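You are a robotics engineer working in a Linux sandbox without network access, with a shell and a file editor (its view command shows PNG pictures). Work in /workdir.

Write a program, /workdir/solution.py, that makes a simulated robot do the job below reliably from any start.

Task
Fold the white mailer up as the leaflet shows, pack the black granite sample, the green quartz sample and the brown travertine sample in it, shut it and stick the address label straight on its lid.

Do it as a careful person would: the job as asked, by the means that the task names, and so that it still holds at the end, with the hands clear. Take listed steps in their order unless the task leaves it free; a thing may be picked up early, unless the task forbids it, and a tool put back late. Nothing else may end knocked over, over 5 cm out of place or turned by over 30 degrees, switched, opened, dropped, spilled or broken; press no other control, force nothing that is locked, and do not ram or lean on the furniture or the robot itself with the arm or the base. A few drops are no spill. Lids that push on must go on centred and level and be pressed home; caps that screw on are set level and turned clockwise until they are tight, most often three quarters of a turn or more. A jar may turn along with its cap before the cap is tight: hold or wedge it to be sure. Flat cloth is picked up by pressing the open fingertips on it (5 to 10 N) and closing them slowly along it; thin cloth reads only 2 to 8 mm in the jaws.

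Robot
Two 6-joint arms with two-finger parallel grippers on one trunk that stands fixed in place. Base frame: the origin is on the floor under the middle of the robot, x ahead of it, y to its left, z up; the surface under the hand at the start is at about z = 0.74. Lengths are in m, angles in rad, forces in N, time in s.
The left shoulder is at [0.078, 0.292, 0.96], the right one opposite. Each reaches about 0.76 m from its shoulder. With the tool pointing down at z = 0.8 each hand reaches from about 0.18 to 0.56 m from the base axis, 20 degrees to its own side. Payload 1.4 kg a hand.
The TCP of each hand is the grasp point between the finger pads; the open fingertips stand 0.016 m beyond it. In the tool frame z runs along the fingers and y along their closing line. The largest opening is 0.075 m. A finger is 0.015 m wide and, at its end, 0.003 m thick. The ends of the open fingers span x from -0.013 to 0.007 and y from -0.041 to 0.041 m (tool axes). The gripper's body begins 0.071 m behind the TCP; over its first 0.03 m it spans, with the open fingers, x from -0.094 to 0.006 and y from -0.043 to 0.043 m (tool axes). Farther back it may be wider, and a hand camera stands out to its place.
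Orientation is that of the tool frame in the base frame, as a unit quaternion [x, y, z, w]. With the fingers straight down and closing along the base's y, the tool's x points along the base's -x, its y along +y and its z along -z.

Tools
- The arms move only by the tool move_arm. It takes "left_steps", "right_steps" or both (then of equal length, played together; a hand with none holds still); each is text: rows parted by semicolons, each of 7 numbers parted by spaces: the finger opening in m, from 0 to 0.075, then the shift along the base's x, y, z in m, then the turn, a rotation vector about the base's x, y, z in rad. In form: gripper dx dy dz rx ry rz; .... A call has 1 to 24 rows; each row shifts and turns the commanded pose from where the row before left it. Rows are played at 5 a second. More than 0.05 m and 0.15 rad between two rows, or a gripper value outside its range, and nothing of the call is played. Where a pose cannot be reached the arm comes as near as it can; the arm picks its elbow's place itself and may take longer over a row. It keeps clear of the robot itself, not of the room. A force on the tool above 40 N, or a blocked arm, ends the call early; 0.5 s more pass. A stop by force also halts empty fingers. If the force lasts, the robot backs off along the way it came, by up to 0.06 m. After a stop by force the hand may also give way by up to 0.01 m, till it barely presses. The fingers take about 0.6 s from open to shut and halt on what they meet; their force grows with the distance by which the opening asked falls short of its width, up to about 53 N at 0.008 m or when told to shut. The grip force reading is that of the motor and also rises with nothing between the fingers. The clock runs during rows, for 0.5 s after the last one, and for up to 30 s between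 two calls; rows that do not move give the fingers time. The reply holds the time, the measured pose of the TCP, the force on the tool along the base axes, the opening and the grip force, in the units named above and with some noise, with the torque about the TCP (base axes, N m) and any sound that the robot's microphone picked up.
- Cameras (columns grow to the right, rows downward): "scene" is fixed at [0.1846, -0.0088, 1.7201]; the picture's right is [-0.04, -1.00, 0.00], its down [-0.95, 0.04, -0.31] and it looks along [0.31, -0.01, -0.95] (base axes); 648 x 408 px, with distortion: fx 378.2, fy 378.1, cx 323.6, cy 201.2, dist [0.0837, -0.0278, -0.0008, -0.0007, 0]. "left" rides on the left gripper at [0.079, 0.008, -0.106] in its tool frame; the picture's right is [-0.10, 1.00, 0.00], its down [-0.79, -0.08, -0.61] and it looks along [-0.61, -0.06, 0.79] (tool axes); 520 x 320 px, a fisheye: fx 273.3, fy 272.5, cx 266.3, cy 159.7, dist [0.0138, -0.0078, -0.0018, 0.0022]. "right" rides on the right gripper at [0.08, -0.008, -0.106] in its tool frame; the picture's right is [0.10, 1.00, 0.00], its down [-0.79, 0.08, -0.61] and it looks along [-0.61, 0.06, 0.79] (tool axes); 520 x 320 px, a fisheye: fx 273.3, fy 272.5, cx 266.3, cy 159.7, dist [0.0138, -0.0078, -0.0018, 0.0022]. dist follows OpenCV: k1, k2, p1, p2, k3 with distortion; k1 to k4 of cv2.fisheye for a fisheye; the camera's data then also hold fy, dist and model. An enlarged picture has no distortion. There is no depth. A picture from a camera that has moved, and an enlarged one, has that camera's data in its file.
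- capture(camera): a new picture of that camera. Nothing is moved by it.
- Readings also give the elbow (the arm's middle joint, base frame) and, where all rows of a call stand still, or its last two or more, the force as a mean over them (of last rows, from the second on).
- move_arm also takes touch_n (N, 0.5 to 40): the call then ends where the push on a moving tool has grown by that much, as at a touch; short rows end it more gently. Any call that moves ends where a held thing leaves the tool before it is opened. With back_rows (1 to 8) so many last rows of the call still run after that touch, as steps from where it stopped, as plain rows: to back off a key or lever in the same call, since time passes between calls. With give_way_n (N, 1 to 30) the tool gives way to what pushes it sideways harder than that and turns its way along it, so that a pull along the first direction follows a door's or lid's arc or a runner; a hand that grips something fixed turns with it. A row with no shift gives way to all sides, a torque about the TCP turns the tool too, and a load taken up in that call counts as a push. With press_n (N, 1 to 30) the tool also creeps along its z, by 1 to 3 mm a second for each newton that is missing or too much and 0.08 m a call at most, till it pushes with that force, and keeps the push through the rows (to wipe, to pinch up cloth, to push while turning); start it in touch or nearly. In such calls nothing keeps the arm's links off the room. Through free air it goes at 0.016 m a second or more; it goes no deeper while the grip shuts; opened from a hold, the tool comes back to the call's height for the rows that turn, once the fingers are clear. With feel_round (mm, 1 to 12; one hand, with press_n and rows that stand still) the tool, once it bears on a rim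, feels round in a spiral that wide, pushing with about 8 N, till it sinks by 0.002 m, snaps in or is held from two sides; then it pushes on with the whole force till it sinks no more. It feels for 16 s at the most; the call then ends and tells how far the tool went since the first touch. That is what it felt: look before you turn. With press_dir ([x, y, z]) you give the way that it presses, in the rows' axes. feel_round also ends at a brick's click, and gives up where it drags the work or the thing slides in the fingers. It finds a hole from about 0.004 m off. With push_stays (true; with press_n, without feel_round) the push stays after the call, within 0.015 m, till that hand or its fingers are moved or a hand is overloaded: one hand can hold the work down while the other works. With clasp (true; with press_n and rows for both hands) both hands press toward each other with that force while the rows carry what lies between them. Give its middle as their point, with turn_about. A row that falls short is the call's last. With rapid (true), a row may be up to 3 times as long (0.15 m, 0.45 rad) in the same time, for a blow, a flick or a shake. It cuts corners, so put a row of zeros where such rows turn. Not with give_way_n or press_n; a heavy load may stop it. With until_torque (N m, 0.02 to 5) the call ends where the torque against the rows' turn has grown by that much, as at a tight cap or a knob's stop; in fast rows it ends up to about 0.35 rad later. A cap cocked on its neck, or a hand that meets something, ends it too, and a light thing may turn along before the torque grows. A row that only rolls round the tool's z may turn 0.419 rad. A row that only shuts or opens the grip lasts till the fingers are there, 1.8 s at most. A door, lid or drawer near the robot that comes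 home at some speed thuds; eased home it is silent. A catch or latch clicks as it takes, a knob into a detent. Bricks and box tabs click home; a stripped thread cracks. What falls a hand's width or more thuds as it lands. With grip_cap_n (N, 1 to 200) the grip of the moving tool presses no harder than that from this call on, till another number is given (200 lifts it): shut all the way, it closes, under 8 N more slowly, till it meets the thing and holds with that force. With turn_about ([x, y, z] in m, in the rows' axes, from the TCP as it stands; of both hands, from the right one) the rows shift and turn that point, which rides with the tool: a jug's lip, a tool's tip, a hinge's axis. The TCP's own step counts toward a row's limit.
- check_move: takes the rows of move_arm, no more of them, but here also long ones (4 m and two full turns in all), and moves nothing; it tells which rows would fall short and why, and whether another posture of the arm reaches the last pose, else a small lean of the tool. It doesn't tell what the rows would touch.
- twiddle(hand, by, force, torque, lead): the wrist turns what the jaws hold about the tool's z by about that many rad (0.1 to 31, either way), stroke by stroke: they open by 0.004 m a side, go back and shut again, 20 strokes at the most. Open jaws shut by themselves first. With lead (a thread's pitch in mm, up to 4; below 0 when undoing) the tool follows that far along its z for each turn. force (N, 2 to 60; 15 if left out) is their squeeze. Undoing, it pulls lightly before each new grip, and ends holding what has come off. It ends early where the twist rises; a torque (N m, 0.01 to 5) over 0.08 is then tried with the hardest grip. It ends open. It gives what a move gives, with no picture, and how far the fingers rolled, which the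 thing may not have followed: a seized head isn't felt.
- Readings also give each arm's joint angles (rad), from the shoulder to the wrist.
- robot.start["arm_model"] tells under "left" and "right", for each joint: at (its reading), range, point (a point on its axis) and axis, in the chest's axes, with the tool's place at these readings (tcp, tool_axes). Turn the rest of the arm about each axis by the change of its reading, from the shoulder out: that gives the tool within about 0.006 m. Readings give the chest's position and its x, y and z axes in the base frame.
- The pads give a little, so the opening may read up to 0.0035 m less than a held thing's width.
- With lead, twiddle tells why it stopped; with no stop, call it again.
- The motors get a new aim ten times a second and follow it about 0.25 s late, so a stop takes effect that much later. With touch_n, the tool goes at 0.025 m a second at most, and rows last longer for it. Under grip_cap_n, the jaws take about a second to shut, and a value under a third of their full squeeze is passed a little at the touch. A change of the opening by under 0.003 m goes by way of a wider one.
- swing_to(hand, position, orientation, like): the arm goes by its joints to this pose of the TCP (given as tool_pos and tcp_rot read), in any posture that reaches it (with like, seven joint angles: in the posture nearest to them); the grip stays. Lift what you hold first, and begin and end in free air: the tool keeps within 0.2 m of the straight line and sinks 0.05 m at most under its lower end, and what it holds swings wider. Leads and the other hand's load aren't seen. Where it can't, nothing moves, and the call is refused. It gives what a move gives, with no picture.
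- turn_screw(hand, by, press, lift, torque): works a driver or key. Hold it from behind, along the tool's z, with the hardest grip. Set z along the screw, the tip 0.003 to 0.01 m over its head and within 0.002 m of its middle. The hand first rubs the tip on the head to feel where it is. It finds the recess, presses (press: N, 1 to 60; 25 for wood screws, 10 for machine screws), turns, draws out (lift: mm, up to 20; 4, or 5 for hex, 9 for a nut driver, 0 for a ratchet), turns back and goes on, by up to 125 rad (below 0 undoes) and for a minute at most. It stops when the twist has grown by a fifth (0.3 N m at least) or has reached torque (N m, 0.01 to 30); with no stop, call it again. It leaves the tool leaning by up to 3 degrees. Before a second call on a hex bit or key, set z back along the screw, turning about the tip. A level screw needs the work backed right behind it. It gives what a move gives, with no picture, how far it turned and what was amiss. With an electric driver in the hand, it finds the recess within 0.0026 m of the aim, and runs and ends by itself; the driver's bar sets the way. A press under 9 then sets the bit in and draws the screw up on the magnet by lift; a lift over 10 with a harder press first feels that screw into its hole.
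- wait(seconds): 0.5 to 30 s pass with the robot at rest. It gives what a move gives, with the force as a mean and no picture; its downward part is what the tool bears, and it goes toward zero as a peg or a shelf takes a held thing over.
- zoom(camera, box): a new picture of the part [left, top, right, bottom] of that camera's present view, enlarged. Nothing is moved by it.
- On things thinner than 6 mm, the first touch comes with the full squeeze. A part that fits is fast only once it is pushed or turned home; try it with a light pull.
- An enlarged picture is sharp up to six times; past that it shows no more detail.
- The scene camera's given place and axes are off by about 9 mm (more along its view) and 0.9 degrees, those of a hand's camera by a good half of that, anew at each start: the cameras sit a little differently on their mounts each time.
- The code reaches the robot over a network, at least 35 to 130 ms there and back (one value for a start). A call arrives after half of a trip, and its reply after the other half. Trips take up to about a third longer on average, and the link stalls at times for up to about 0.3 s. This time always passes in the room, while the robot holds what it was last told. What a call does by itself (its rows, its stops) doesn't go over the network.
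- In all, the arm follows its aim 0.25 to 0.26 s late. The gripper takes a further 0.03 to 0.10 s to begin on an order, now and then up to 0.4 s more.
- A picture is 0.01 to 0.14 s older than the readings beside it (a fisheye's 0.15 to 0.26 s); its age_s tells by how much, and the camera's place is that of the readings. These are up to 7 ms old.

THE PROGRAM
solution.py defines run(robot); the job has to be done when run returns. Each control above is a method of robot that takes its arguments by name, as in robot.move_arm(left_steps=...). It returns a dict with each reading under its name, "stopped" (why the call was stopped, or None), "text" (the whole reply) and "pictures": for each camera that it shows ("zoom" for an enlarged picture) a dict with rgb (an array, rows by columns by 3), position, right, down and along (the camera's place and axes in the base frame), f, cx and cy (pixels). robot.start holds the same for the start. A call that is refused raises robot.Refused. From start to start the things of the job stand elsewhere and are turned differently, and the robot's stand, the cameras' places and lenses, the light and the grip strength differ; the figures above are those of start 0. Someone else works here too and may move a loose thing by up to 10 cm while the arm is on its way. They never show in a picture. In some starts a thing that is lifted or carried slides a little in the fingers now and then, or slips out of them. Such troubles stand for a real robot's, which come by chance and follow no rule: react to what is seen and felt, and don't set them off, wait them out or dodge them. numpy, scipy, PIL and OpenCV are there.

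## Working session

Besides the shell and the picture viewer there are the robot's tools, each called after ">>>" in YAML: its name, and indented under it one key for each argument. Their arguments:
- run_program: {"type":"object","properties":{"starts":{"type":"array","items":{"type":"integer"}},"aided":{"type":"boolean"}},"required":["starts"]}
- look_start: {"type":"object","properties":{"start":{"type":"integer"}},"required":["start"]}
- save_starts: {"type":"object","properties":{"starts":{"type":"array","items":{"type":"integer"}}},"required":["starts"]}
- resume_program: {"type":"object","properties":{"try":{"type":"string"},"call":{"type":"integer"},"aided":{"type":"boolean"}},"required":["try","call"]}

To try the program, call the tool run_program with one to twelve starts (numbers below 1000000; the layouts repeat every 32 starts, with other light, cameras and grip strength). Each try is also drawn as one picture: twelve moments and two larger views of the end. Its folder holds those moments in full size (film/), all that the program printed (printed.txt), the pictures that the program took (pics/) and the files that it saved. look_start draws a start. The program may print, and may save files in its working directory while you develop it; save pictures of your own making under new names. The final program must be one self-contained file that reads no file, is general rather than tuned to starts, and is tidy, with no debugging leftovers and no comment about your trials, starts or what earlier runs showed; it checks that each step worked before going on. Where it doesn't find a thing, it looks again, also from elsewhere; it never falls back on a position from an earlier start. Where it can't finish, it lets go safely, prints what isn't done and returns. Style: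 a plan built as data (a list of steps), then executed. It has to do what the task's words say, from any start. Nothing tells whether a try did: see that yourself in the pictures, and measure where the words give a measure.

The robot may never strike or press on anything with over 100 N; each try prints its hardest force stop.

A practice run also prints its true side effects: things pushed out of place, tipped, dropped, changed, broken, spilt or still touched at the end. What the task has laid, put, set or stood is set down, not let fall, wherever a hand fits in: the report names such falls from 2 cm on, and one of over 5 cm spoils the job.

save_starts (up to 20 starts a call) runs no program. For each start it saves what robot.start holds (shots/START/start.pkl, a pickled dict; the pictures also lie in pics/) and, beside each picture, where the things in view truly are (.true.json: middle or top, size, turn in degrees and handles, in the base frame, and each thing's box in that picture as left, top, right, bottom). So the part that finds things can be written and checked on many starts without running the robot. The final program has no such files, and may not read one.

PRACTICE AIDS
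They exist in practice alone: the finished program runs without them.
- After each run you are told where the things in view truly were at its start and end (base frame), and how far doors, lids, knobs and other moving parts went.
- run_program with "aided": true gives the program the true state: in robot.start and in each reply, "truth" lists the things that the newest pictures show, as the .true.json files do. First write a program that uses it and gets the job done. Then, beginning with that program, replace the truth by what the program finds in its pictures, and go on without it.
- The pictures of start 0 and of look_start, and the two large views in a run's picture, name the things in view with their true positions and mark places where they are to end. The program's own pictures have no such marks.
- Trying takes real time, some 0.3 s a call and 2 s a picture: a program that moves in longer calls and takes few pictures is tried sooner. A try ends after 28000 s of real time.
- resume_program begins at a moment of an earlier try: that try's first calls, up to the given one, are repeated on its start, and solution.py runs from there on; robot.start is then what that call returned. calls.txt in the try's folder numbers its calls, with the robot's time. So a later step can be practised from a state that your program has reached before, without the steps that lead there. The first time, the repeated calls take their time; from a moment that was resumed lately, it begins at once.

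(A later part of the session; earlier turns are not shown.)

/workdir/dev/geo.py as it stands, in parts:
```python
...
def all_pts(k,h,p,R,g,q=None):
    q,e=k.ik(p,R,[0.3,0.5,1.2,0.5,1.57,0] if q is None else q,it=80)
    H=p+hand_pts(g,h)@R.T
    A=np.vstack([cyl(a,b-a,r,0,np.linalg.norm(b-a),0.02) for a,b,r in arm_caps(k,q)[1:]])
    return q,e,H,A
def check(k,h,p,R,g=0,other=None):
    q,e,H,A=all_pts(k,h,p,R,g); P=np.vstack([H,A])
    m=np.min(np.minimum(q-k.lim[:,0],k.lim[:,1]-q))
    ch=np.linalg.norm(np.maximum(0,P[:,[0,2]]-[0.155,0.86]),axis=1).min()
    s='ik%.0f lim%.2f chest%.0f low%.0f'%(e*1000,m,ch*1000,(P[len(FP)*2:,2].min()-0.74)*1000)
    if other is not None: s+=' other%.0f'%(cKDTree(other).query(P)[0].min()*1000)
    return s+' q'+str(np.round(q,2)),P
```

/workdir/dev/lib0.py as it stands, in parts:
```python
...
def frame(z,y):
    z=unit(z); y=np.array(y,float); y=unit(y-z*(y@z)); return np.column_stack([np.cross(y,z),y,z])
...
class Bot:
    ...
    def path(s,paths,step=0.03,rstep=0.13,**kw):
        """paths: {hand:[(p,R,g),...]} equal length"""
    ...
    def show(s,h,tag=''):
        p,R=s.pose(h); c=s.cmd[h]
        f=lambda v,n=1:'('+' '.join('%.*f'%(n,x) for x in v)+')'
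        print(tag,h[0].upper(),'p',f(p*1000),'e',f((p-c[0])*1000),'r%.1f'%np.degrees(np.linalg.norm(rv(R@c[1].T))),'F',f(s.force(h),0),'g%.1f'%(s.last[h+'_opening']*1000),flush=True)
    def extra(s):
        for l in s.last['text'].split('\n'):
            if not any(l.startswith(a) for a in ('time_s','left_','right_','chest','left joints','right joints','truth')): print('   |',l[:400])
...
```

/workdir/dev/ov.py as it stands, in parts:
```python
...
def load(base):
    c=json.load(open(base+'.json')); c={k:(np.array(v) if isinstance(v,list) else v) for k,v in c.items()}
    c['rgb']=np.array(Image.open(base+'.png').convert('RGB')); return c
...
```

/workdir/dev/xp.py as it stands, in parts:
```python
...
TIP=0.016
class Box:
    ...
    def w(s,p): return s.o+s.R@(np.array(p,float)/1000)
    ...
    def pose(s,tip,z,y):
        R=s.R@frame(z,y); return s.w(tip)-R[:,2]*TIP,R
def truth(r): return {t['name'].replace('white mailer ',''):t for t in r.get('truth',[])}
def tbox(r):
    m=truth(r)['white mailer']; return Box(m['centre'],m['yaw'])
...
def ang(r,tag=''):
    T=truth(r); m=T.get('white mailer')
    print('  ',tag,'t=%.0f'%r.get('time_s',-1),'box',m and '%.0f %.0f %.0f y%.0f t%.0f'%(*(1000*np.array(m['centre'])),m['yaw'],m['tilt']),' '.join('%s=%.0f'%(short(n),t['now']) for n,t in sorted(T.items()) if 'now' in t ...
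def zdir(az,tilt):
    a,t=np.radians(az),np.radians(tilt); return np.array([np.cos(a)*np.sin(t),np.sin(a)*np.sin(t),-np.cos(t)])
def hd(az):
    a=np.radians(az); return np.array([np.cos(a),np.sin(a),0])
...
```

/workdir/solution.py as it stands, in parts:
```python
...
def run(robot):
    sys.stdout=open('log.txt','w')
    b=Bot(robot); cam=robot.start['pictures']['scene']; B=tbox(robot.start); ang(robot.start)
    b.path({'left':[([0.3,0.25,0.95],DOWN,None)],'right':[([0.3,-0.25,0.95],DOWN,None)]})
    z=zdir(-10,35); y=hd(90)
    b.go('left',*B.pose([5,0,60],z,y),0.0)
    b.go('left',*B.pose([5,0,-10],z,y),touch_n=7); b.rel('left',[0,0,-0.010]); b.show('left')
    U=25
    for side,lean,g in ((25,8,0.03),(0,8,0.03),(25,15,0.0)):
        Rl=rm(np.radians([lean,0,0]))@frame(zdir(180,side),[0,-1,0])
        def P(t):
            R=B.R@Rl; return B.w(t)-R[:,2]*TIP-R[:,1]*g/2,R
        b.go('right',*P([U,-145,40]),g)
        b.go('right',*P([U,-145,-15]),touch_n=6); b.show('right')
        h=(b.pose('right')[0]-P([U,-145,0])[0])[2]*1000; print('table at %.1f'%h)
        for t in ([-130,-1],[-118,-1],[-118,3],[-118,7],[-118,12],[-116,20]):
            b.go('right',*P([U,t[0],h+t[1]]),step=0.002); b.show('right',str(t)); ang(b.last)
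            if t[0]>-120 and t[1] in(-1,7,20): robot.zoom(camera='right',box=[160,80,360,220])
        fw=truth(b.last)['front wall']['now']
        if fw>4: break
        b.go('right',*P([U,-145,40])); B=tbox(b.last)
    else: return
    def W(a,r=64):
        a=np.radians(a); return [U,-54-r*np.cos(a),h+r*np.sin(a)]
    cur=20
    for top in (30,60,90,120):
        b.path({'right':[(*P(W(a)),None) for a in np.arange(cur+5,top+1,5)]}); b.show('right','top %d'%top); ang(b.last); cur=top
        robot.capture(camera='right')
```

View /tmp/a.png

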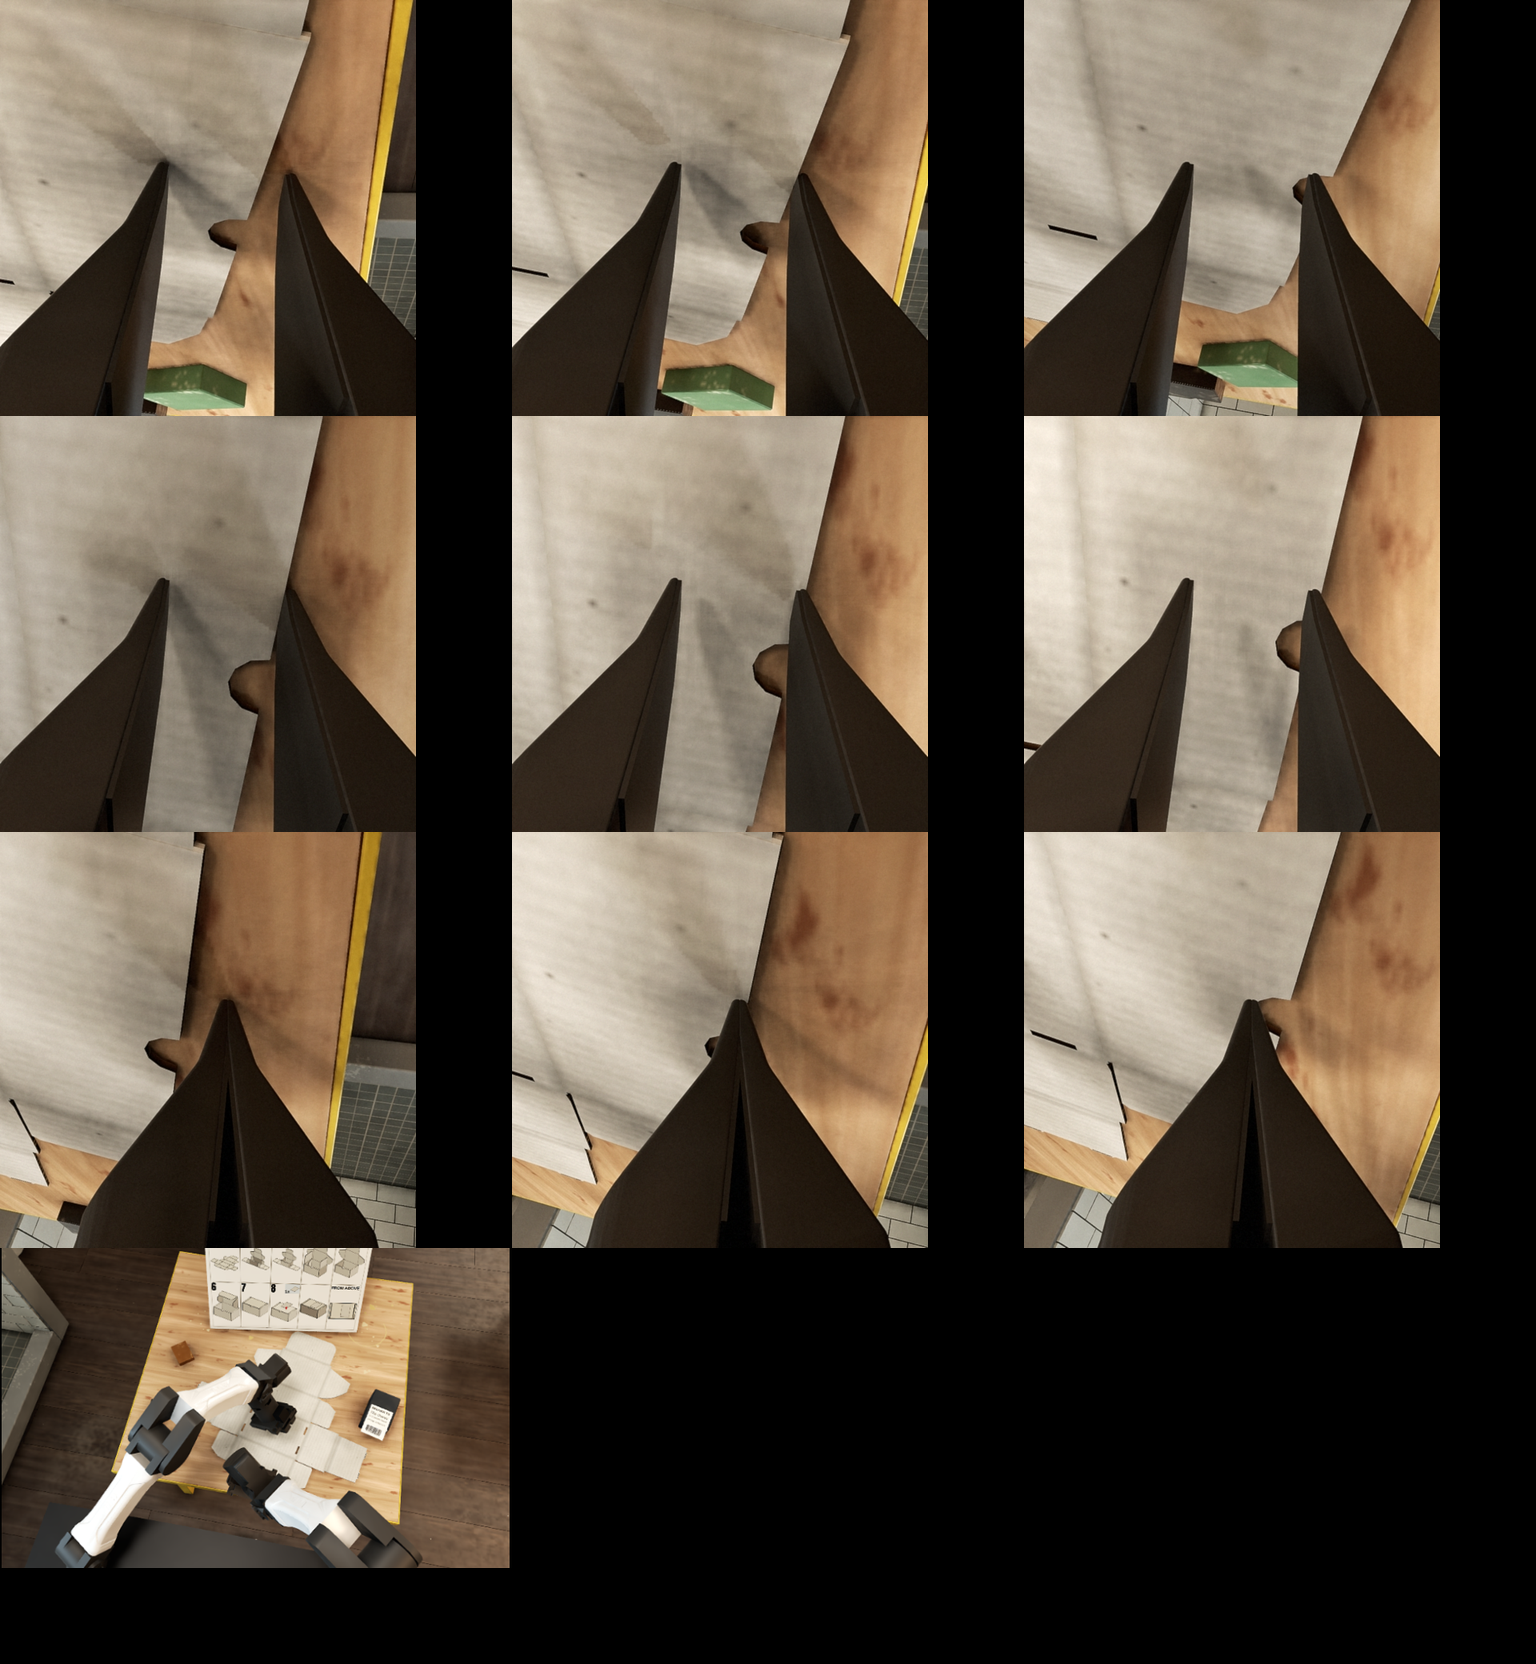

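```bash
cd /workdir; python3 - <<'EOF'
s=open('solution.py').read()
s=s.replace("b.rel('left',[0,0,-0.010]); b.show('left')","""b.rel('left',[0,0,-0.010]); b.show('left')
    b.rel('right',[0,0,0.01]); b.show('left','after right moved')
    b.last=robot.move_arm(left_steps=';'.join(['0 0 0 0 0 0 0']*6),press_n=18,press_dir=[0,0,-1],push_stays=True); b.show('left','pressed'); b.extra()
    b.rel('right',[0,0,0.01]); b.show('left','after right moved')""")
s=s.replace("([-130,-1],[-118,-1],[-118,3],","([-130,0.5],[-116,0.5],[-116,3],").replace("[-118,7],[-118,12],[-116,20]","[-116,7],[-116,12],[-114,20]")
s=s.replace("b.show('right',str(t));","b.show('right',str(t)); b.show('left');").replace("t[1] in(-1,7,20)","t[1] in(20,)").replace("(25,8,0.03),(0,8,0.03),(25,15,0.0)","(25,10,0.04),(0,8,0.03)")
open('solution.py','w').write(s)
EOF
```

```text
(no output)
```

>>> run_program:
  starts: [11]
  aided: true

```text
start 11: the program crashed; ended at 44 s after 27 calls; force stops 0; side effects: sample box is still touched; picture: runs/011_start11/film.png
truly, at the start (base frame, m): white mailer middle [0.435, -0.012, 0.741], turned -107.0 degrees; black granite sample middle [0.443, 0.299, 0.748], turned 85.0 degrees; white mailer inside top [0.439, -0.013, 0.743], turned -107.0 degrees; green quartz sample middle [0.372, 0.223, 0.748], turned -61.0 degrees; brown travertine sample middle [0.627, 0.273, 0.748], turned -52.0 degrees; address label middle [0.496, -0.267, 0.8], turned -105.0 degrees; label feeder middle [0.53, -0.276, 0.77], turned -105.0 degrees; white mailer right inner wall middle [0.375, -0.205, 0.741], turned to 0.0 degrees (shut 90.0, open 0.0); white mailer right wall top middle [0.387, -0.166, 0.741], turned to 0.0 degrees (shut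 90.0, open 0.0); white mailer right outer wall middle [0.399, -0.127, 0.741], turned to -0.0 degrees (shut 90.0, open 0.0); white mailer right back ear middle [0.49, -0.138, 0.741], turned to 0.0 degrees (shut 90.0, open 0.0); white mailer right lid wing middle [0.578, -0.16, 0.741], turned to 0.0 degrees (shut 90.0, open 0.0); white mailer right front ear middle [0.318, -0.084, 0.741], turned to -0.0 degrees (shut 90.0, open 0.0)
truly, at the end (base frame, m): white mailer middle [0.435, -0.012, 0.741], turned -107.0 degrees; black granite sample middle [0.443, 0.299, 0.748], turned 85.0 degrees; white mailer inside top [0.439, -0.013, 0.743], turned -107.0 degrees; green quartz sample middle [0.372, 0.223, 0.748], turned -61.0 degrees; brown travertine sample middle [0.627, 0.273, 0.748], turned -52.0 degrees; address label middle [0.496, -0.267, 0.8], turned -105.0 degrees; white mailer front wall middle [0.348, 0.015, 0.742], turned to 0.1 degrees (shut 90.0, open 0.0); white mailer back wall middle [0.522, -0.039, 0.741], turned to 0.0 degrees (shut 90.0, open 0.0); white mailer right front ear middle [0.318, -0.085, 0.742], turned to 0.0 degrees (shut 90.0, open 0.0); white mailer left outer wall middle [0.47, 0.103, 0.741], turned to 0.0 degrees (shut 90.0, open 0.0); white mailer right outer wall middle [0.399, -0.128, 0.741], turned to 0.0 degrees (shut 90.0, open 0.0); white mailer left back ear middle [0.552, 0.061, 0.742], turned to 0.0 degrees (shut 90.0, open 0.0); white mailer left front ear middle [0.379, 0.114, 0.742], turned to 0.0 degrees (shut 90.0, open 0.0); white mailer right back ear middle [0.49, -0.138, 0.741], turned to 0.0 degrees (shut 90.0, open 0.0); white mailer left wall top middle [0.482, 0.143, 0.742], turned to -0.0 degrees (shut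 90.0, open 0.0); white mailer right wall top middle [0.387, -0.167, 0.742], turned to -0.0 degrees (shut 90.0, open 0.0)
truly, parts that move: white mailer right inner wall turns from 90 (shut) to 0 (open) degrees: 0 at the start, 0 to 0 on the way, 0 at the end; white mailer right wall top turns from 90 (shut) to 0 (open) degrees: 0 at the start, 0 to 0 on the way, -0 at the end; white mailer right outer wall turns from 90 (shut) to 0 (open) degrees: -0 at the start, -0 to -0 on the way, 0 at the end; white mailer right back ear turns from 90 (shut) to 0 (open) degrees: 0 at the start, 0 to 0 on the way, 0 at the end; white mailer right lid wing turns from 90 (shut) to 0 (open) degrees: 0 at the start, 0 to 0 on the way, 0 at the end; white mailer right front ear turns from 90 (shut) to 0 (open) degrees: -0 at the start, -0 to -0 on the way, 0 at the end; white mailer left front ear turns from 90 (shut) to 0 (open) degrees: -0 at the start, -0 to -0 on the way, 0 at the end; white mailer left inner wall turns from 90 (shut) to 0 (open) degrees: 0 at the start, 0 to 0 on the way, 0 at the end
Traceback (most recent call last):
  File "solution.py", line 26, in run
    b.go('right',*P([U,-145,40])); B=tbox(b.last)
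    ~~~~^^^^^^^^^^^^^^^^^^^^^^^^^
  File "/workdir/dev/lib0.py", line 43, in go
    def go(s,h,p=None,R=None,g=None,**kw): return s.path({h:[(p,R,g)]},**kw)
                                                  ~~~~~~^^^^^^^^^^^^^^^^^^^^
  File "/workdir/dev/lib0.py", line 40, in path
    s.extra(); raise RuntimeError('reach')
               ^^^^^^^^^^^^^^^^^^^^^^^^^^^
RuntimeError: reach
```

```bash
cd /workdir; R=$(ls -d runs/* | tail -1); cat $R/log.txt | cut -c1-200
```

```text
    t=0 box 435 -12 741 y-107 t0 
STOP stopped in row 3 (left hand): the force on the tool changed by as much
 L p (435.9 -10.1 760.5) e (-0.8 0.2 7.3) r0.4 F (1 2 13) g0.0
after right moved L p (436.0 -10.1 760.6) e (-0.7 0.2 7.4) r0.5 F (-1 4 12) g0.0
pressed L p (435.6 -9.8 759.6) e (-1.1 0.5 6.4) r0.9 F (1 4 19) g0.0
after right moved L p (435.6 -9.8 759.7) e (-1.1 0.5 6.5) r0.9 F (1 5 19) g0.0
STOP stopped in row 2 (right hand): the force on the tool changed by as muc
 R p (301.0 -5.5 763.4) e (0.0 0.0 0.0) r0.0 F (-1 1 3) g40.0
table at 5.6
[-130, 0.5] R p (308.5 -7.8 761.9) e (-9.3 1.6 -2.0) r3.0 F (-5 -1 5) g40.2
 L p (435.7 -9.9 759.6) e (-1.0 0.4 6.4) r1.1 F (1 4 19) g0.0
    t=21 box 435 -12 741 y-107 t0 
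[-116, 0.5] R p (316.8 -11.4 761.6) e (-14.4 2.1 -2.3) r4.3 F (-6 -1 6) g40.5
 L p (435.7 -10.0 759.6) e (-1.0 0.3 6.4) r1.1 F (-0 6 19) g0.0
    t=24 box 435 -12 741 y-107 t0 
[-116, 3] R p (318.2 -11.7 762.3) e (-13.0 1.8 -4.1) r4.1 F (-4 1 0) g40.5
 L p (435.7 -10.0 759.6) e (-1.0 0.3 6.4) r1.1 F (2 5 19) g0.0
    t=24 box 435 -12 741 y-107 t0 
[-116, 7] R p (318.4 -11.3 765.4) e (-12.8 2.2 -5.0) r4.0 F (-3 1 -2) g40.5
 L p (435.7 -10.0 759.7) e (-1.0 0.3 6.5) r1.2 F (1 5 20) g0.0
    t=26 box 435 -12 741 y-107 t0 FW=2
[-116, 12] R p (318.5 -11.2 769.7) e (-12.7 2.3 -5.7) r4.0 F (-4 1 -2) g40.2
 L p (435.7 -10.0 759.7) e (-1.0 0.3 6.5) r1.2 F (1 4 20) g0.0
    t=27 box 435 -12 741 y-107 t0 FW=6
[-114, 20] R p (330.2 -14.8 779.6) e (-2.9 -0.7 -3.8) r1.2 F (1 0 -2) g40.0
 L p (435.7 -10.1 759.7) e (-1.0 0.2 6.5) r1.2 F (2 4 20) g0.0
    t=28 box 435 -12 741 y-107 t0 
STOP stopped in row 2 (right hand): the force on the tool changed by as muc
 R p (301.7 3.6 759.3) e (0.0 0.0 0.0) r0.0 F (1 0 1) g30.0
table at 1.4
[-130, 0.5] R p (313.4 -1.7 760.5) e (-2.0 -0.1 0.7) r0.5 F (-2 -3 1) g30.0
 L p (435.7 -10.2 759.7) e (-1.0 0.1 6.5) r1.2 F (-0 4 19) g0.0
    t=36 box 435 -12 741 y-107 t0 
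[-116, 0.5] R p (315.9 -3.1 759.1) e (-12.9 2.6 -0.7) r3.4 F (-3 3 2) g30.5
 L p (435.7 -10.2 759.7) e (-1.0 0.1 6.5) r1.2 F (1 4 19) g0.0
    t=38 box 435 -12 741 y-107 t0 
[-116, 3] R p (316.1 -2.9 760.0) e (-12.7 2.8 -2.3) r3.5 F (-5 1 -1) g30.5
 L p (435.7 -10.3 759.7) e (-1.0 0.0 6.5) r1.2 F (1 4 20) g0.0
    t=39 box 435 -12 741 y-107 t0 
[-116, 7] R p (316.4 -2.9 762.7) e (-12.4 2.8 -3.6) r3.4 F (-4 1 -1) g30.5
 L p (435.8 -10.3 759.7) e (-0.9 0.0 6.5) r1.2 F (1 4 19) g0.0
    t=40 box 435 -12 741 y-107 t0 FW=2
[-116, 12] R p (316.7 -2.8 768.3) e (-12.1 2.9 -3.0) r3.5 F (-4 1 -2) g30.2
 L p (435.8 -10.3 759.7) e (-0.9 0.0 6.5) r1.2 F (0 4 19) g0.0
    t=41 box 435 -12 741 y-107 t0 FW=6
[-114, 20] R p (329.4 -5.8 777.3) e (-1.3 0.5 -2.0) r0.6 F (0 -1 -1) g30.0
 L p (435.7 -10.3 759.7) e (-1.0 0.0 6.5) r1.3 F (0 4 19) g0.0
    t=43 box 435 -12 741 y-107 t0 
   | right hand out of reach, approached as far as the arm can: row 2 (row 2: the arm would meet the other arm; short by 0.004 m and 0.0 rad)
```

```bash
cd /workdir
cat >> dev/xp.py <<'EOF'
def hold(b,h,p,R,n=20,g=0.0):
    b.go(h,p+[0,0,0.03],R,g)
    b.go(h,p-[0,0,0.015],touch_n=7)
    b.last=b.r.move_arm(**{h+'_steps':';'.join(['%f 0 0 0 0 0 0'%g]*8)},press_n=n,press_dir=[0,0,-1],push_stays=True); b.show(h,'hold')
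    b.cmd[h]=b.pose(h)
EOF
cat > solution.py <<'EOF'
import sys; sys.path.insert(0,'/workdir/dev')
from xp import *
def run(robot):
    sys.stdout=open('log.txt','w')
    b=Bot(robot); cam=robot.start['pictures']['scene']; B=tbox(robot.start); ang(robot.start)
    b.path({'left':[([0.3,0.25,0.95],DOWN,None)],'right':[([0.3,-0.25,0.95],DOWN,None)]})
    z=zdir(-20,38); y=hd(70)
    hold(b,'left',*B.pose([10,15,3],z,y),25)
    U=30
    for side,lean,g in ((25,16,0.035),):
        Rl=rm(np.radians([lean,0,0]))@frame(zdir(180,side),[0,-1,0])
        def P(t):
            R=B.R@Rl; return B.w(t)-R[:,2]*TIP-R[:,1]*g/2,R
        b.go('right',*P([U,-140,40]),g)
        b.go('right',*P([U,-140,-15]),touch_n=6); b.show('right')
        h=(b.pose('right')[0]-P([U,-140,0])[0])[2]*1000; print('table at %.1f'%h)
        for t in ([-125,1],[-105,1],[-105,5],[-105,9],[-105,13],[-105,17],[-104,21],[-103,25],[-101,30],[-98,36],[-95,42]):
            b.go('right',*P([U,t[0],h+t[1]]),step=0.003); b.show('right',str(t)); ang(b.last)
        robot.zoom(camera='right',box=[160,80,360,220])
        fw=truth(b.last)['front wall']['now']
        if fw>4: break
        b.go('right',*P([U,-145,40])); B=tbox(b.last)
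    else: return
    def W(a,r=58):
        a=np.radians(a); return [U,-54-r*np.cos(a),h+r*np.sin(a)]
    cur=45
    for top in (60,90,120):
        b.path({'right':[(*P(W(a)),None) for a in np.arange(cur+5,top+1,5)]}); b.show('right','top %d'%top); ang(b.last); cur=top
        robot.capture(camera='right')
EOF
```

```text
(no output)
```

>>> run_program:
  starts: [11]
  aided: true

```text
start 11: the program ran to its end; ended at 33 s after 19 calls; force stops 1, the hardest at 40 N; side effects: sample box is still touched; picture: runs/012_start11/film.png
truly, at the start (base frame, m): white mailer middle [0.435, -0.012, 0.741], turned -107.0 degrees; black granite sample middle [0.443, 0.299, 0.748], turned 85.0 degrees; white mailer inside top [0.439, -0.013, 0.743], turned -107.0 degrees; green quartz sample middle [0.372, 0.223, 0.748], turned -61.0 degrees; brown travertine sample middle [0.627, 0.273, 0.748], turned -52.0 degrees; address label middle [0.496, -0.267, 0.8], turned -105.0 degrees; label feeder middle [0.53, -0.276, 0.77], turned -105.0 degrees; white mailer right inner wall middle [0.375, -0.205, 0.741], turned to 0.0 degrees (shut 90.0, open 0.0); white mailer right wall top middle [0.387, -0.166, 0.741], turned to 0.0 degrees (shut 90.0, open 0.0); white mailer right outer wall middle [0.399, -0.127, 0.741], turned to -0.0 degrees (shut 90.0, open 0.0); white mailer right back ear middle [0.49, -0.138, 0.741], turned to 0.0 degrees (shut 90.0, open 0.0); white mailer right lid wing middle [0.578, -0.16, 0.741], turned to 0.0 degrees (shut 90.0, open 0.0); white mailer right front ear middle [0.318, -0.084, 0.741], turned to -0.0 degrees (shut 90.0, open 0.0)
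truly, at the end (base frame, m): white mailer middle [0.436, -0.014, 0.741], turned -106.0 degrees; black granite sample middle [0.443, 0.299, 0.748], turned 85.0 degrees; white mailer inside top [0.44, -0.015, 0.743], turned -106.0 degrees; green quartz sample middle [0.372, 0.223, 0.748], turned -61.0 degrees; brown travertine sample middle [0.627, 0.273, 0.748], turned -52.0 degrees; address label middle [0.496, -0.267, 0.8], turned -105.0 degrees; white mailer front wall middle [0.349, 0.012, 0.742], turned to 0.5 degrees (shut 90.0, open 0.0); white mailer back wall middle [0.524, -0.04, 0.741], turned to 0.0 degrees (shut 90.0, open 0.0); white mailer right front ear middle [0.321, -0.088, 0.742], turned to -0.0 degrees (shut 90.0, open 0.0); white mailer right outer wall middle [0.402, -0.13, 0.742], turned to 0.1 degrees (shut 90.0, open 0.0); white mailer left outer wall middle [0.47, 0.102, 0.742], turned to 0.1 degrees (shut 90.0, open 0.0); white mailer right back ear middle [0.493, -0.139, 0.742], turned to 0.1 degrees (shut 90.0, open 0.0); white mailer left back ear middle [0.552, 0.06, 0.742], turned to 0.0 degrees (shut 90.0, open 0.0); white mailer left front ear middle [0.379, 0.111, 0.742], turned to -0.0 degrees (shut 90.0, open 0.0); white mailer right wall top middle [0.391, -0.169, 0.742], turned to -0.0 degrees (shut 90.0, open 0.0); white mailer left wall top middle [0.482, 0.141, 0.742], turned to -0.1 degrees (shut 90.0, open 0.0)
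truly, parts that move: white mailer right inner wall turns from 90 (shut) to 0 (open) degrees: 0 at the start, 0 to 0 on the way, 0 at the end; white mailer right wall top turns from 90 (shut) to 0 (open) degrees: 0 at the start, 0 to 0 on the way, -0 at the end; white mailer right outer wall turns from 90 (shut) to 0 (open) degrees: -0 at the start, -0 to 0.1 on the way, 0.1 at the end; white mailer right back ear turns from 90 (shut) to 0 (open) degrees: 0 at the start, 0 to 0.1 on the way, 0.1 at the end; white mailer right lid wing turns from 90 (shut) to 0 (open) degrees: 0 at the start, 0 to 0 on the way, 0 at the end; white mailer right front ear turns from 90 (shut) to 0 (open) degrees: -0 at the start, -0 to -0 on the way, -0 at the end; white mailer left front ear turns from 90 (shut) to 0 (open) degrees: -0 at the start, -0 to -0 on the way, -0 at the end; white mailer left inner wall turns from 90 (shut) to 0 (open) degrees: 0 at the start, 0 to 0 on the way, 0 at the end
```

```bash
cd /workdir; R=$(ls -d runs/* | tail -1); cat $R/log.txt | cut -c1-200
```

```text
    t=0 box 435 -12 741 y-107 t0 
STOP stopped in row 2 (left hand): the force on the tool changed by as much
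hold L p (451.0 -18.2 758.3) e (-1.6 -0.2 -5.2) r1.7 F (3 6 26) g0.0
STOP stopped in row 2 (right hand): the force on the tool changed by as muc
 R p (299.2 -8.7 764.4) e (0.0 0.0 0.0) r0.0 F (-1 0 3) g35.1
table at 5.6
[-125, 1] R p (310.5 -13.3 763.8) e (-6.5 1.1 -1.6) r2.3 F (-2 0 3) g35.1
    t=19 box 435 -12 741 y-107 t0 
[-105, 1] R p (314.3 -15.0 761.8) e (-21.8 5.2 -3.6) r6.7 F (-11 -1 14) g35.6
    t=21 box 435 -12 741 y-107 t0 
[-105, 5] R p (314.7 -14.8 762.4) e (-21.4 5.4 -7.0) r6.8 F (-9 2 3) g35.6
    t=22 box 435 -12 741 y-107 t0 
[-105, 9] R p (314.8 -15.5 764.5) e (-21.3 4.7 -8.9) r6.7 F (-6 2 -1) g35.6
    t=23 box 435 -12 741 y-107 t0 FW=1
[-105, 13] R p (315.0 -15.4 768.6) e (-21.1 4.8 -8.8) r6.5 F (-6 2 -3) g35.6
    t=24 box 435 -12 741 y-107 t0 FW=4
STOP stopped in row 2 (left hand): the force on the tool passed its limit a
[-105, 17] R p (311.7 -16.3 769.8) e (0.0 0.0 0.0) r0.0 F (-0 0 0) g35.1
    t=25 box 436 -14 741 y-106 t0 
[-104, 21] R p (339.6 -20.7 785.2) e (2.5 -0.2 -0.2) r0.9 F (-0 0 -1) g35.1
    t=28 box 436 -14 741 y-106 t0 
[-103, 25] R p (341.1 -21.2 788.7) e (3.1 -0.4 -0.7) r0.9 F (-1 0 -2) g35.1
    t=29 box 436 -14 741 y-106 t0 
[-101, 30] R p (342.5 -21.6 793.6) e (2.6 -0.2 -0.8) r1.1 F (-1 -1 -1) g35.1
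    t=30 box 436 -14 741 y-106 t0 
[-98, 36] R p (346.4 -23.1 800.0) e (3.6 -0.8 -0.4) r1.1 F (0 -0 -2) g35.1
    t=31 box 436 -14 741 y-106 t0 
[-95, 42] R p (350.1 -24.4 805.7) e (4.4 -1.3 -0.7) r1.0 F (-0 0 -1) g35.1
    t=32 box 436 -14 741 y-106 t0 
```

```bash
cd /workdir; python3 - <<'EOF'
import sys; sys.path.insert(0,'/workdir/dev')
from xp import *
st=pickle.load(open('shots/11/start.pkl','rb')); K={h:Kin(st,h) for h in ('left','right')}
B=Box([0.435,-0.012],-107)
s,L=check(K['left'],'left',*B.pose([10,15,3],zdir(-20,38),hd(70))); print(s)
R=B.R@rm(np.radians([16,0,0]))@frame(zdir(180,25),[0,-1,0])
for v in (-128,-105): print(check(K['right'],'right',B.w([30,v,10])-R[:,2]*TIP-R[:,1]*0.0175,R,0.035,L)[0])
EOF
cat >> dev/xp.py <<'EOF'
def cloud(b,h):
    if not hasattr(b,'K'): b.K={k:Kin(pickle.load(open('/workdir/shots/0/start.pkl','rb')),k) for k in ('left','right')}
    q=np.array(b.last[h+'_joint angles'])[[0,1,3,4,5,6]]
    _,_,H,A=all_pts(b.K[h],h,*b.pose(h),b.last[h+'_opening'],q); return np.vstack([H,A])
def gap(b): return cKDTree(cloud(b,'left')).query(cloud(b,'right'))[0].min()*1000
EOF
```

```text
ik0 lim0.36 chest195 low34 q[ 0.55  1.22  0.84  1.16  0.91 -1.7 ]
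ik0 lim0.83 chest88 low61 other53 q[ 0.93  0.49  2.22 -0.07  1.67 -0.43]
ik0 lim0.87 chest110 low61 other31 q[ 0.87  0.51  2.18 -0.06  1.63 -0.48]
```

```bash
cd /workdir; cat > solution.py <<'EOF'
import sys; sys.path.insert(0,'/workdir/dev')
from xp import *
def run(robot):
    sys.stdout=open('log.txt','w')
    b=Bot(robot); cam=robot.start['pictures']['scene']; B=tbox(robot.start); ang(robot.start)
    b.path({'left':[([0.3,0.25,0.95],DOWN,None)],'right':[([0.3,-0.25,0.95],DOWN,None)]})
    z=zdir(10,35); y=hd(100)
    hold(b,'left',*B.pose([22,95,3],z,y),18)
    U=25; g=0.035
    Rl=rm(np.radians([12,0,0]))@frame(zdir(180,20),[0,-1,0])
    def P(t):
        R=B.R@Rl; return B.w(t)-R[:,2]*TIP-R[:,1]*g/2,R
    b.go('right',*P([U,-140,40]),g)
    b.go('right',*P([U,-140,-15]),touch_n=6); b.show('right')
    h=(b.pose('right')[0]-P([U,-140,0])[0])[2]*1000; print('table at %.1f'%h)
    for t in ([-125,1],[-113,1],[-113,8],[-112,16],[-111,24],[-109,32],[-106,42],[-103,52],[-99,62],[-94,72],[-87,82],[-80,92]):
        b.go('right',*P([U,t[0],h+t[1]]),step=0.003); b.show('right',str(t)); b.show('left','%.0f'%gap(b)); ang(b.last)
    robot.capture(camera='scene')
    b.go('right',*P([U,-150,60])); ang(b.last); ang(robot.wait(seconds=10))
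EOF
```

```text
(no output)
```

>>> run_program:
  starts: [11]
  aided: true

```text
start 11: the program crashed; ended at 13 s after 5 calls; force stops 0; side effects: sample box back is still touched; picture: runs/013_start11/film.png
truly, at the start (base frame, m): white mailer middle [0.435, -0.012, 0.741], turned -107.0 degrees; black granite sample middle [0.443, 0.299, 0.748], turned 85.0 degrees; white mailer inside top [0.439, -0.013, 0.743], turned -107.0 degrees; green quartz sample middle [0.372, 0.223, 0.748], turned -61.0 degrees; brown travertine sample middle [0.627, 0.273, 0.748], turned -52.0 degrees; address label middle [0.496, -0.267, 0.8], turned -105.0 degrees; label feeder middle [0.53, -0.276, 0.77], turned -105.0 degrees; white mailer right inner wall middle [0.375, -0.205, 0.741], turned to 0.0 degrees (shut 90.0, open 0.0); white mailer right wall top middle [0.387, -0.166, 0.741], turned to 0.0 degrees (shut 90.0, open 0.0); white mailer right outer wall middle [0.399, -0.127, 0.741], turned to -0.0 degrees (shut 90.0, open 0.0); white mailer right back ear middle [0.49, -0.138, 0.741], turned to 0.0 degrees (shut 90.0, open 0.0); white mailer right lid wing middle [0.578, -0.16, 0.741], turned to 0.0 degrees (shut 90.0, open 0.0); white mailer right front ear middle [0.318, -0.084, 0.741], turned to -0.0 degrees (shut 90.0, open 0.0)
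truly, at the end (base frame, m): white mailer middle [0.435, -0.012, 0.742], turned -107.0 degrees; black granite sample middle [0.443, 0.299, 0.748], turned 85.0 degrees; white mailer inside top [0.439, -0.013, 0.743], turned -107.0 degrees; green quartz sample middle [0.372, 0.223, 0.748], turned -61.0 degrees; brown travertine sample middle [0.627, 0.273, 0.748], turned -52.0 degrees; address label middle [0.496, -0.267, 0.8], turned -105.0 degrees; white mailer back wall middle [0.523, -0.039, 0.741], turned to 0.0 degrees (shut 90.0, open 0.0); white mailer lid middle [0.608, -0.066, 0.741], turned to 0.0 degrees (shut 90.0, open 0.0); white mailer right front ear middle [0.318, -0.085, 0.742], turned to -0.0 degrees (shut 90.0, open 0.0); white mailer right back ear middle [0.49, -0.138, 0.742], turned to 0.1 degrees (shut 90.0, open 0.0); white mailer front wall middle [0.348, 0.015, 0.742], turned to -0.0 degrees (shut 90.0, open 0.0); white mailer left back ear middle [0.552, 0.061, 0.742], turned to 0.0 degrees (shut 90.0, open 0.0); white mailer right lid wing middle [0.578, -0.161, 0.742], turned to 0.0 degrees (shut 90.0, open 0.0); white mailer left lid wing middle [0.637, 0.03, 0.742], turned to 0.0 degrees (shut 90.0, open 0.0); white mailer right outer wall middle [0.399, -0.128, 0.742], turned to 0.0 degrees (shut 90.0, open 0.0); white mailer left outer wall middle [0.471, 0.103, 0.742], turned to 0.0 degrees (shut 90.0, open 0.0)
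truly, parts that move: white mailer right inner wall turns from 90 (shut) to 0 (open) degrees: 0 at the start, 0 to 0 on the way, 0 at the end; white mailer right wall top turns from 90 (shut) to 0 (open) degrees: 0 at the start, 0 to 0 on the way, -0 at the end; white mailer right outer wall turns from 90 (shut) to 0 (open) degrees: -0 at the start, -0 to -0 on the way, 0 at the end; white mailer right back ear turns from 90 (shut) to 0 (open) degrees: 0 at the start, 0 to 0.1 on the way, 0.1 at the end; white mailer right lid wing turns from 90 (shut) to 0 (open) degrees: 0 at the start, 0 to 0 on the way, 0 at the end; white mailer right front ear turns from 90 (shut) to 0 (open) degrees: -0 at the start, -0 to -0 on the way, -0 at the end; white mailer left front ear turns from 90 (shut) to 0 (open) degrees: -0 at the start, -0 to -0 on the way, -0 at the end; white mailer left inner wall turns from 90 (shut) to 0 (open) degrees: 0 at the start, 0 to 0 on the way, 0 at the end
Traceback (most recent call last):
  File "solution.py", line 13, in run
    b.go('right',*P([U,-140,40]),g)
    ~~~~^^^^^^^^^^^^^^^^^^^^^^^^^^^
  File "/workdir/dev/lib0.py", line 43, in go
    def go(s,h,p=None,R=None,g=None,**kw): return s.path({h:[(p,R,g)]},**kw)
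                                                  ~~~~~~^^^^^^^^^^^^^^^^^^^^
  File "/workdir/dev/lib0.py", line 40, in path
    s.extra(); raise RuntimeError('reach')
               ^^^^^^^^^^^^^^^^^^^^^^^^^^^
RuntimeError: reach
```

```bash
cd /workdir; R=$(ls -d runs/* | tail -1); cat $R/log.txt | cut -c1-200
```

```text
    t=0 box 435 -12 741 y-107 t0 
STOP stopped in row 2 (left hand): the force on the tool changed by as much
hold L p (518.7 -52.8 759.5) e (-0.9 -0.2 -5.1) r1.1 F (0 4 19) g0.0
   | right hand out of reach, approached as far as the arm can: row 10 (row 10: the arm would meet the other arm; short by 0.013 m and 0.07 rad)
```

```bash
cd /workdir; cat > solution.py <<'EOF'
import sys; sys.path.insert(0,'/workdir/dev')
from xp import *
def run(robot):
    sys.stdout=open('log.txt','w')
    b=Bot(robot); cam=robot.start['pictures']['scene']; B=tbox(robot.start); ang(robot.start)
    b.path({'left':[([0.3,0.25,0.95],DOWN,None)],'right':[([0.3,-0.25,0.95],DOWN,None)]})
    z=zdir(10,35); y=hd(100)
    hold(b,'left',*B.pose([50,0,3],z,y),18)
    g=0.035
    Rl=rm(np.radians([0,12,0]))@frame(zdir(90,10),[-1,0,0])
    def P(u,z):
        R=B.R@Rl; return B.w([u,0,z])-R[:,2]*TIP+R[:,1]*g/2,R
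    b.go('right',*P(250,40),g)
    b.go('right',*P(250,-15),touch_n=6); b.show('right')
    h=(b.pose('right')[0]-P(250,0)[0])[2]*1000; print('table at %.1f'%h)
    for t in ([235,1],[224,1],[224,8],[223,16],[222,24],[220,32],[217,42],[213,52],[208,62],[202,72],[195,82],[185,92],[170,105]):
        b.go('right',*P(t[0],h+t[1]),step=0.003); b.show('right',str(t)+' %.0f'%gap(b)); ang(b.last)
    robot.capture(camera='scene')
    b.go('right',*P(250,70)); ang(b.last); ang(robot.wait(seconds=10))
EOF
```

```text
(no output)
```

>>> run_program:
  starts: [11]
  aided: true

```text
start 11: the program ran to its end; ended at 46 s after 22 calls; force stops 0; side effects: sample box is still touched; picture: runs/014_start11/film.png
truly, at the start (base frame, m): white mailer middle [0.435, -0.012, 0.741], turned -107.0 degrees; black granite sample middle [0.443, 0.299, 0.748], turned 85.0 degrees; white mailer inside top [0.439, -0.013, 0.743], turned -107.0 degrees; green quartz sample middle [0.372, 0.223, 0.748], turned -61.0 degrees; brown travertine sample middle [0.627, 0.273, 0.748], turned -52.0 degrees; address label middle [0.496, -0.267, 0.8], turned -105.0 degrees; label feeder middle [0.53, -0.276, 0.77], turned -105.0 degrees; white mailer right inner wall middle [0.375, -0.205, 0.741], turned to 0.0 degrees (shut 90.0, open 0.0); white mailer right wall top middle [0.387, -0.166, 0.741], turned to 0.0 degrees (shut 90.0, open 0.0); white mailer right outer wall middle [0.399, -0.127, 0.741], turned to -0.0 degrees (shut 90.0, open 0.0); white mailer right back ear middle [0.49, -0.138, 0.741], turned to 0.0 degrees (shut 90.0, open 0.0); white mailer right lid wing middle [0.578, -0.16, 0.741], turned to 0.0 degrees (shut 90.0, open 0.0); white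 mailer right front ear middle [0.318, -0.084, 0.741], turned to -0.0 degrees (shut 90.0, open 0.0)
truly, at the end (base frame, m): white mailer middle [0.435, -0.013, 0.741], turned -107.0 degrees; black granite sample middle [0.443, 0.299, 0.748], turned 85.0 degrees; white mailer inside top [0.439, -0.014, 0.743], turned -107.0 degrees; green quartz sample middle [0.372, 0.223, 0.748], turned -61.0 degrees; brown travertine sample middle [0.627, 0.273, 0.748], turned -52.0 degrees; address label middle [0.496, -0.267, 0.8], turned -105.0 degrees; white mailer right outer wall middle [0.4, -0.129, 0.742], turned to 0.2 degrees (shut 90.0, open 0.0); white mailer right inner wall middle [0.376, -0.206, 0.742], turned to -0.0 degrees (shut 90.0, open 0.0); white mailer back wall middle [0.523, -0.04, 0.742], turned to 0.0 degrees (shut 90.0, open 0.0); white mailer front wall middle [0.348, 0.014, 0.742], turned to 0.0 degrees (shut 90.0, open 0.0); white mailer right back ear middle [0.491, -0.139, 0.742], turned to 0.0 degrees (shut 90.0, open 0.0); white mailer right front ear middle [0.319, -0.086, 0.742], turned to 0.0 degrees (shut 90.0, open 0.0); white mailer right wall top middle [0.388, -0.168, 0.742], turned to -0.0 degrees (shut 90.0, open 0.0); white mailer left outer wall middle [0.471, 0.103, 0.741], turned to -0.0 degrees (shut 90.0, open 0.0); white mailer left back ear middle [0.552, 0.06, 0.742], turned to 0.0 degrees (shut 90.0, open 0.0); white mailer left front ear middle [0.38, 0.113, 0.742], turned to -0.0 degrees (shut 90.0, open 0.0)
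truly, parts that move: white mailer right inner wall turns from 90 (shut) to 0 (open) degrees: 0 at the start, 0 to 0 on the way, -0 at the end; white mailer right wall top turns from 90 (shut) to 0 (open) degrees: 0 at the start, 0 to 0 on the way, -0 at the end; white mailer right outer wall turns from 90 (shut) to 0 (open) degrees: -0 at the start, -0 to 0.2 on the way, 0.2 at the end; white mailer right back ear turns from 90 (shut) to 0 (open) degrees: 0 at the start, 0 to 0 on the way, 0 at the end; white mailer right lid wing turns from 90 (shut) to 0 (open) degrees: 0 at the start, 0 to 0 on the way, 0 at the end; white mailer right front ear turns from 90 (shut) to 0 (open) degrees: -0 at the start, -0 to -0 on the way, 0 at the end; white mailer left front ear turns from 90 (shut) to 0 (open) degrees: -0 at the start, -0 to -0 on the way, -0 at the end; white mailer left inner wall turns from 90 (shut) to 0 (open) degrees: 0 at the start, 0 to 0 on the way, 0 at the end
```

```bash
cd /workdir; R=$(ls -d runs/* | tail -1); cat $R/log.txt | cut -c1-200
```

```text
    t=0 box 435 -12 741 y-107 t0 
STOP stopped in row 2 (left hand): the force on the tool changed by as much
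hold L p (421.2 -51.3 760.0) e (-0.7 0.0 -3.4) r0.9 F (-4 7 19) g0.0
STOP stopped in row 2 (right hand): the force on the tool changed by as muc
 R p (361.4 -237.1 761.0) e (0.0 0.0 0.0) r0.0 F (-1 0 3) g35.1
table at 1.9
[235, 1] 99 R p (366.9 -223.0 762.1) e (-0.8 -0.3 0.1) r0.3 F (-1 -2 -0) g35.1
    t=16 box 435 -12 741 y-107 t0 
[224, 1] 95 R p (366.0 -220.5 759.9) e (-4.9 -8.3 -2.1) r2.7 F (-3 -5 5) g35.4
    t=18 box 435 -12 741 y-107 t0 
[224, 8] 89 R p (367.4 -214.6 767.2) e (-3.5 -2.4 -1.8) r1.1 F (-1 -0 -1) g35.1
    t=19 box 435 -12 741 y-107 t0 
[223, 16] 86 R p (371.1 -213.4 775.7) e (-0.1 -2.2 -1.3) r0.7 F (1 -1 -1) g35.1
    t=20 box 435 -12 741 y-107 t0 
[222, 24] 83 R p (370.6 -211.5 783.1) e (-0.9 -1.2 -1.9) r0.5 F (-1 -1 -2) g35.1
    t=22 box 435 -12 741 y-107 t0 
[220, 32] 82 R p (371.1 -209.9 792.1) e (-1.0 -1.6 -0.9) r0.4 F (1 -0 -2) g35.1
    t=23 box 435 -12 741 y-107 t0 
[217, 42] 78 R p (372.0 -206.1 800.9) e (-0.9 -0.6 -2.1) r0.4 F (0 -0 -2) g35.1
    t=24 box 435 -12 741 y-107 t0 
[213, 52] 75 R p (373.1 -202.3 811.6) e (-1.0 -0.7 -1.4) r0.2 F (1 -0 0) g35.1
    t=26 box 435 -12 741 y-107 t0 
[208, 62] 71 R p (375.2 -197.3 822.3) e (-0.4 -0.4 -0.7) r0.1 F (0 0 -0) g35.1
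    t=27 box 435 -12 741 y-107 t0 
[202, 72] 68 R p (376.2 -191.2 832.5) e (-1.1 -0.1 -0.5) r0.2 F (0 -1 -0) g35.1
    t=28 box 435 -12 741 y-107 t0 
[195, 82] 64 R p (378.8 -184.7 841.8) e (-0.6 -0.3 -1.2) r0.2 F (1 -1 -1) g35.1
    t=30 box 435 -12 741 y-107 t0 
[185, 92] 57 R p (381.2 -175.4 851.4) e (-1.1 -0.5 -1.6) r0.2 F (0 -1 -2) g35.1
    t=32 box 435 -12 741 y-107 t0 
[170, 105] 43 R p (386.4 -161.1 866.7) e (-0.3 -0.6 0.7) r0.2 F (-2 -1 0) g35.1
    t=34 box 435 -13 741 y-107 t0 
    t=35 box 435 -13 741 y-107 t0 
    t=46 box 435 -13 741 y-107 t0 
```

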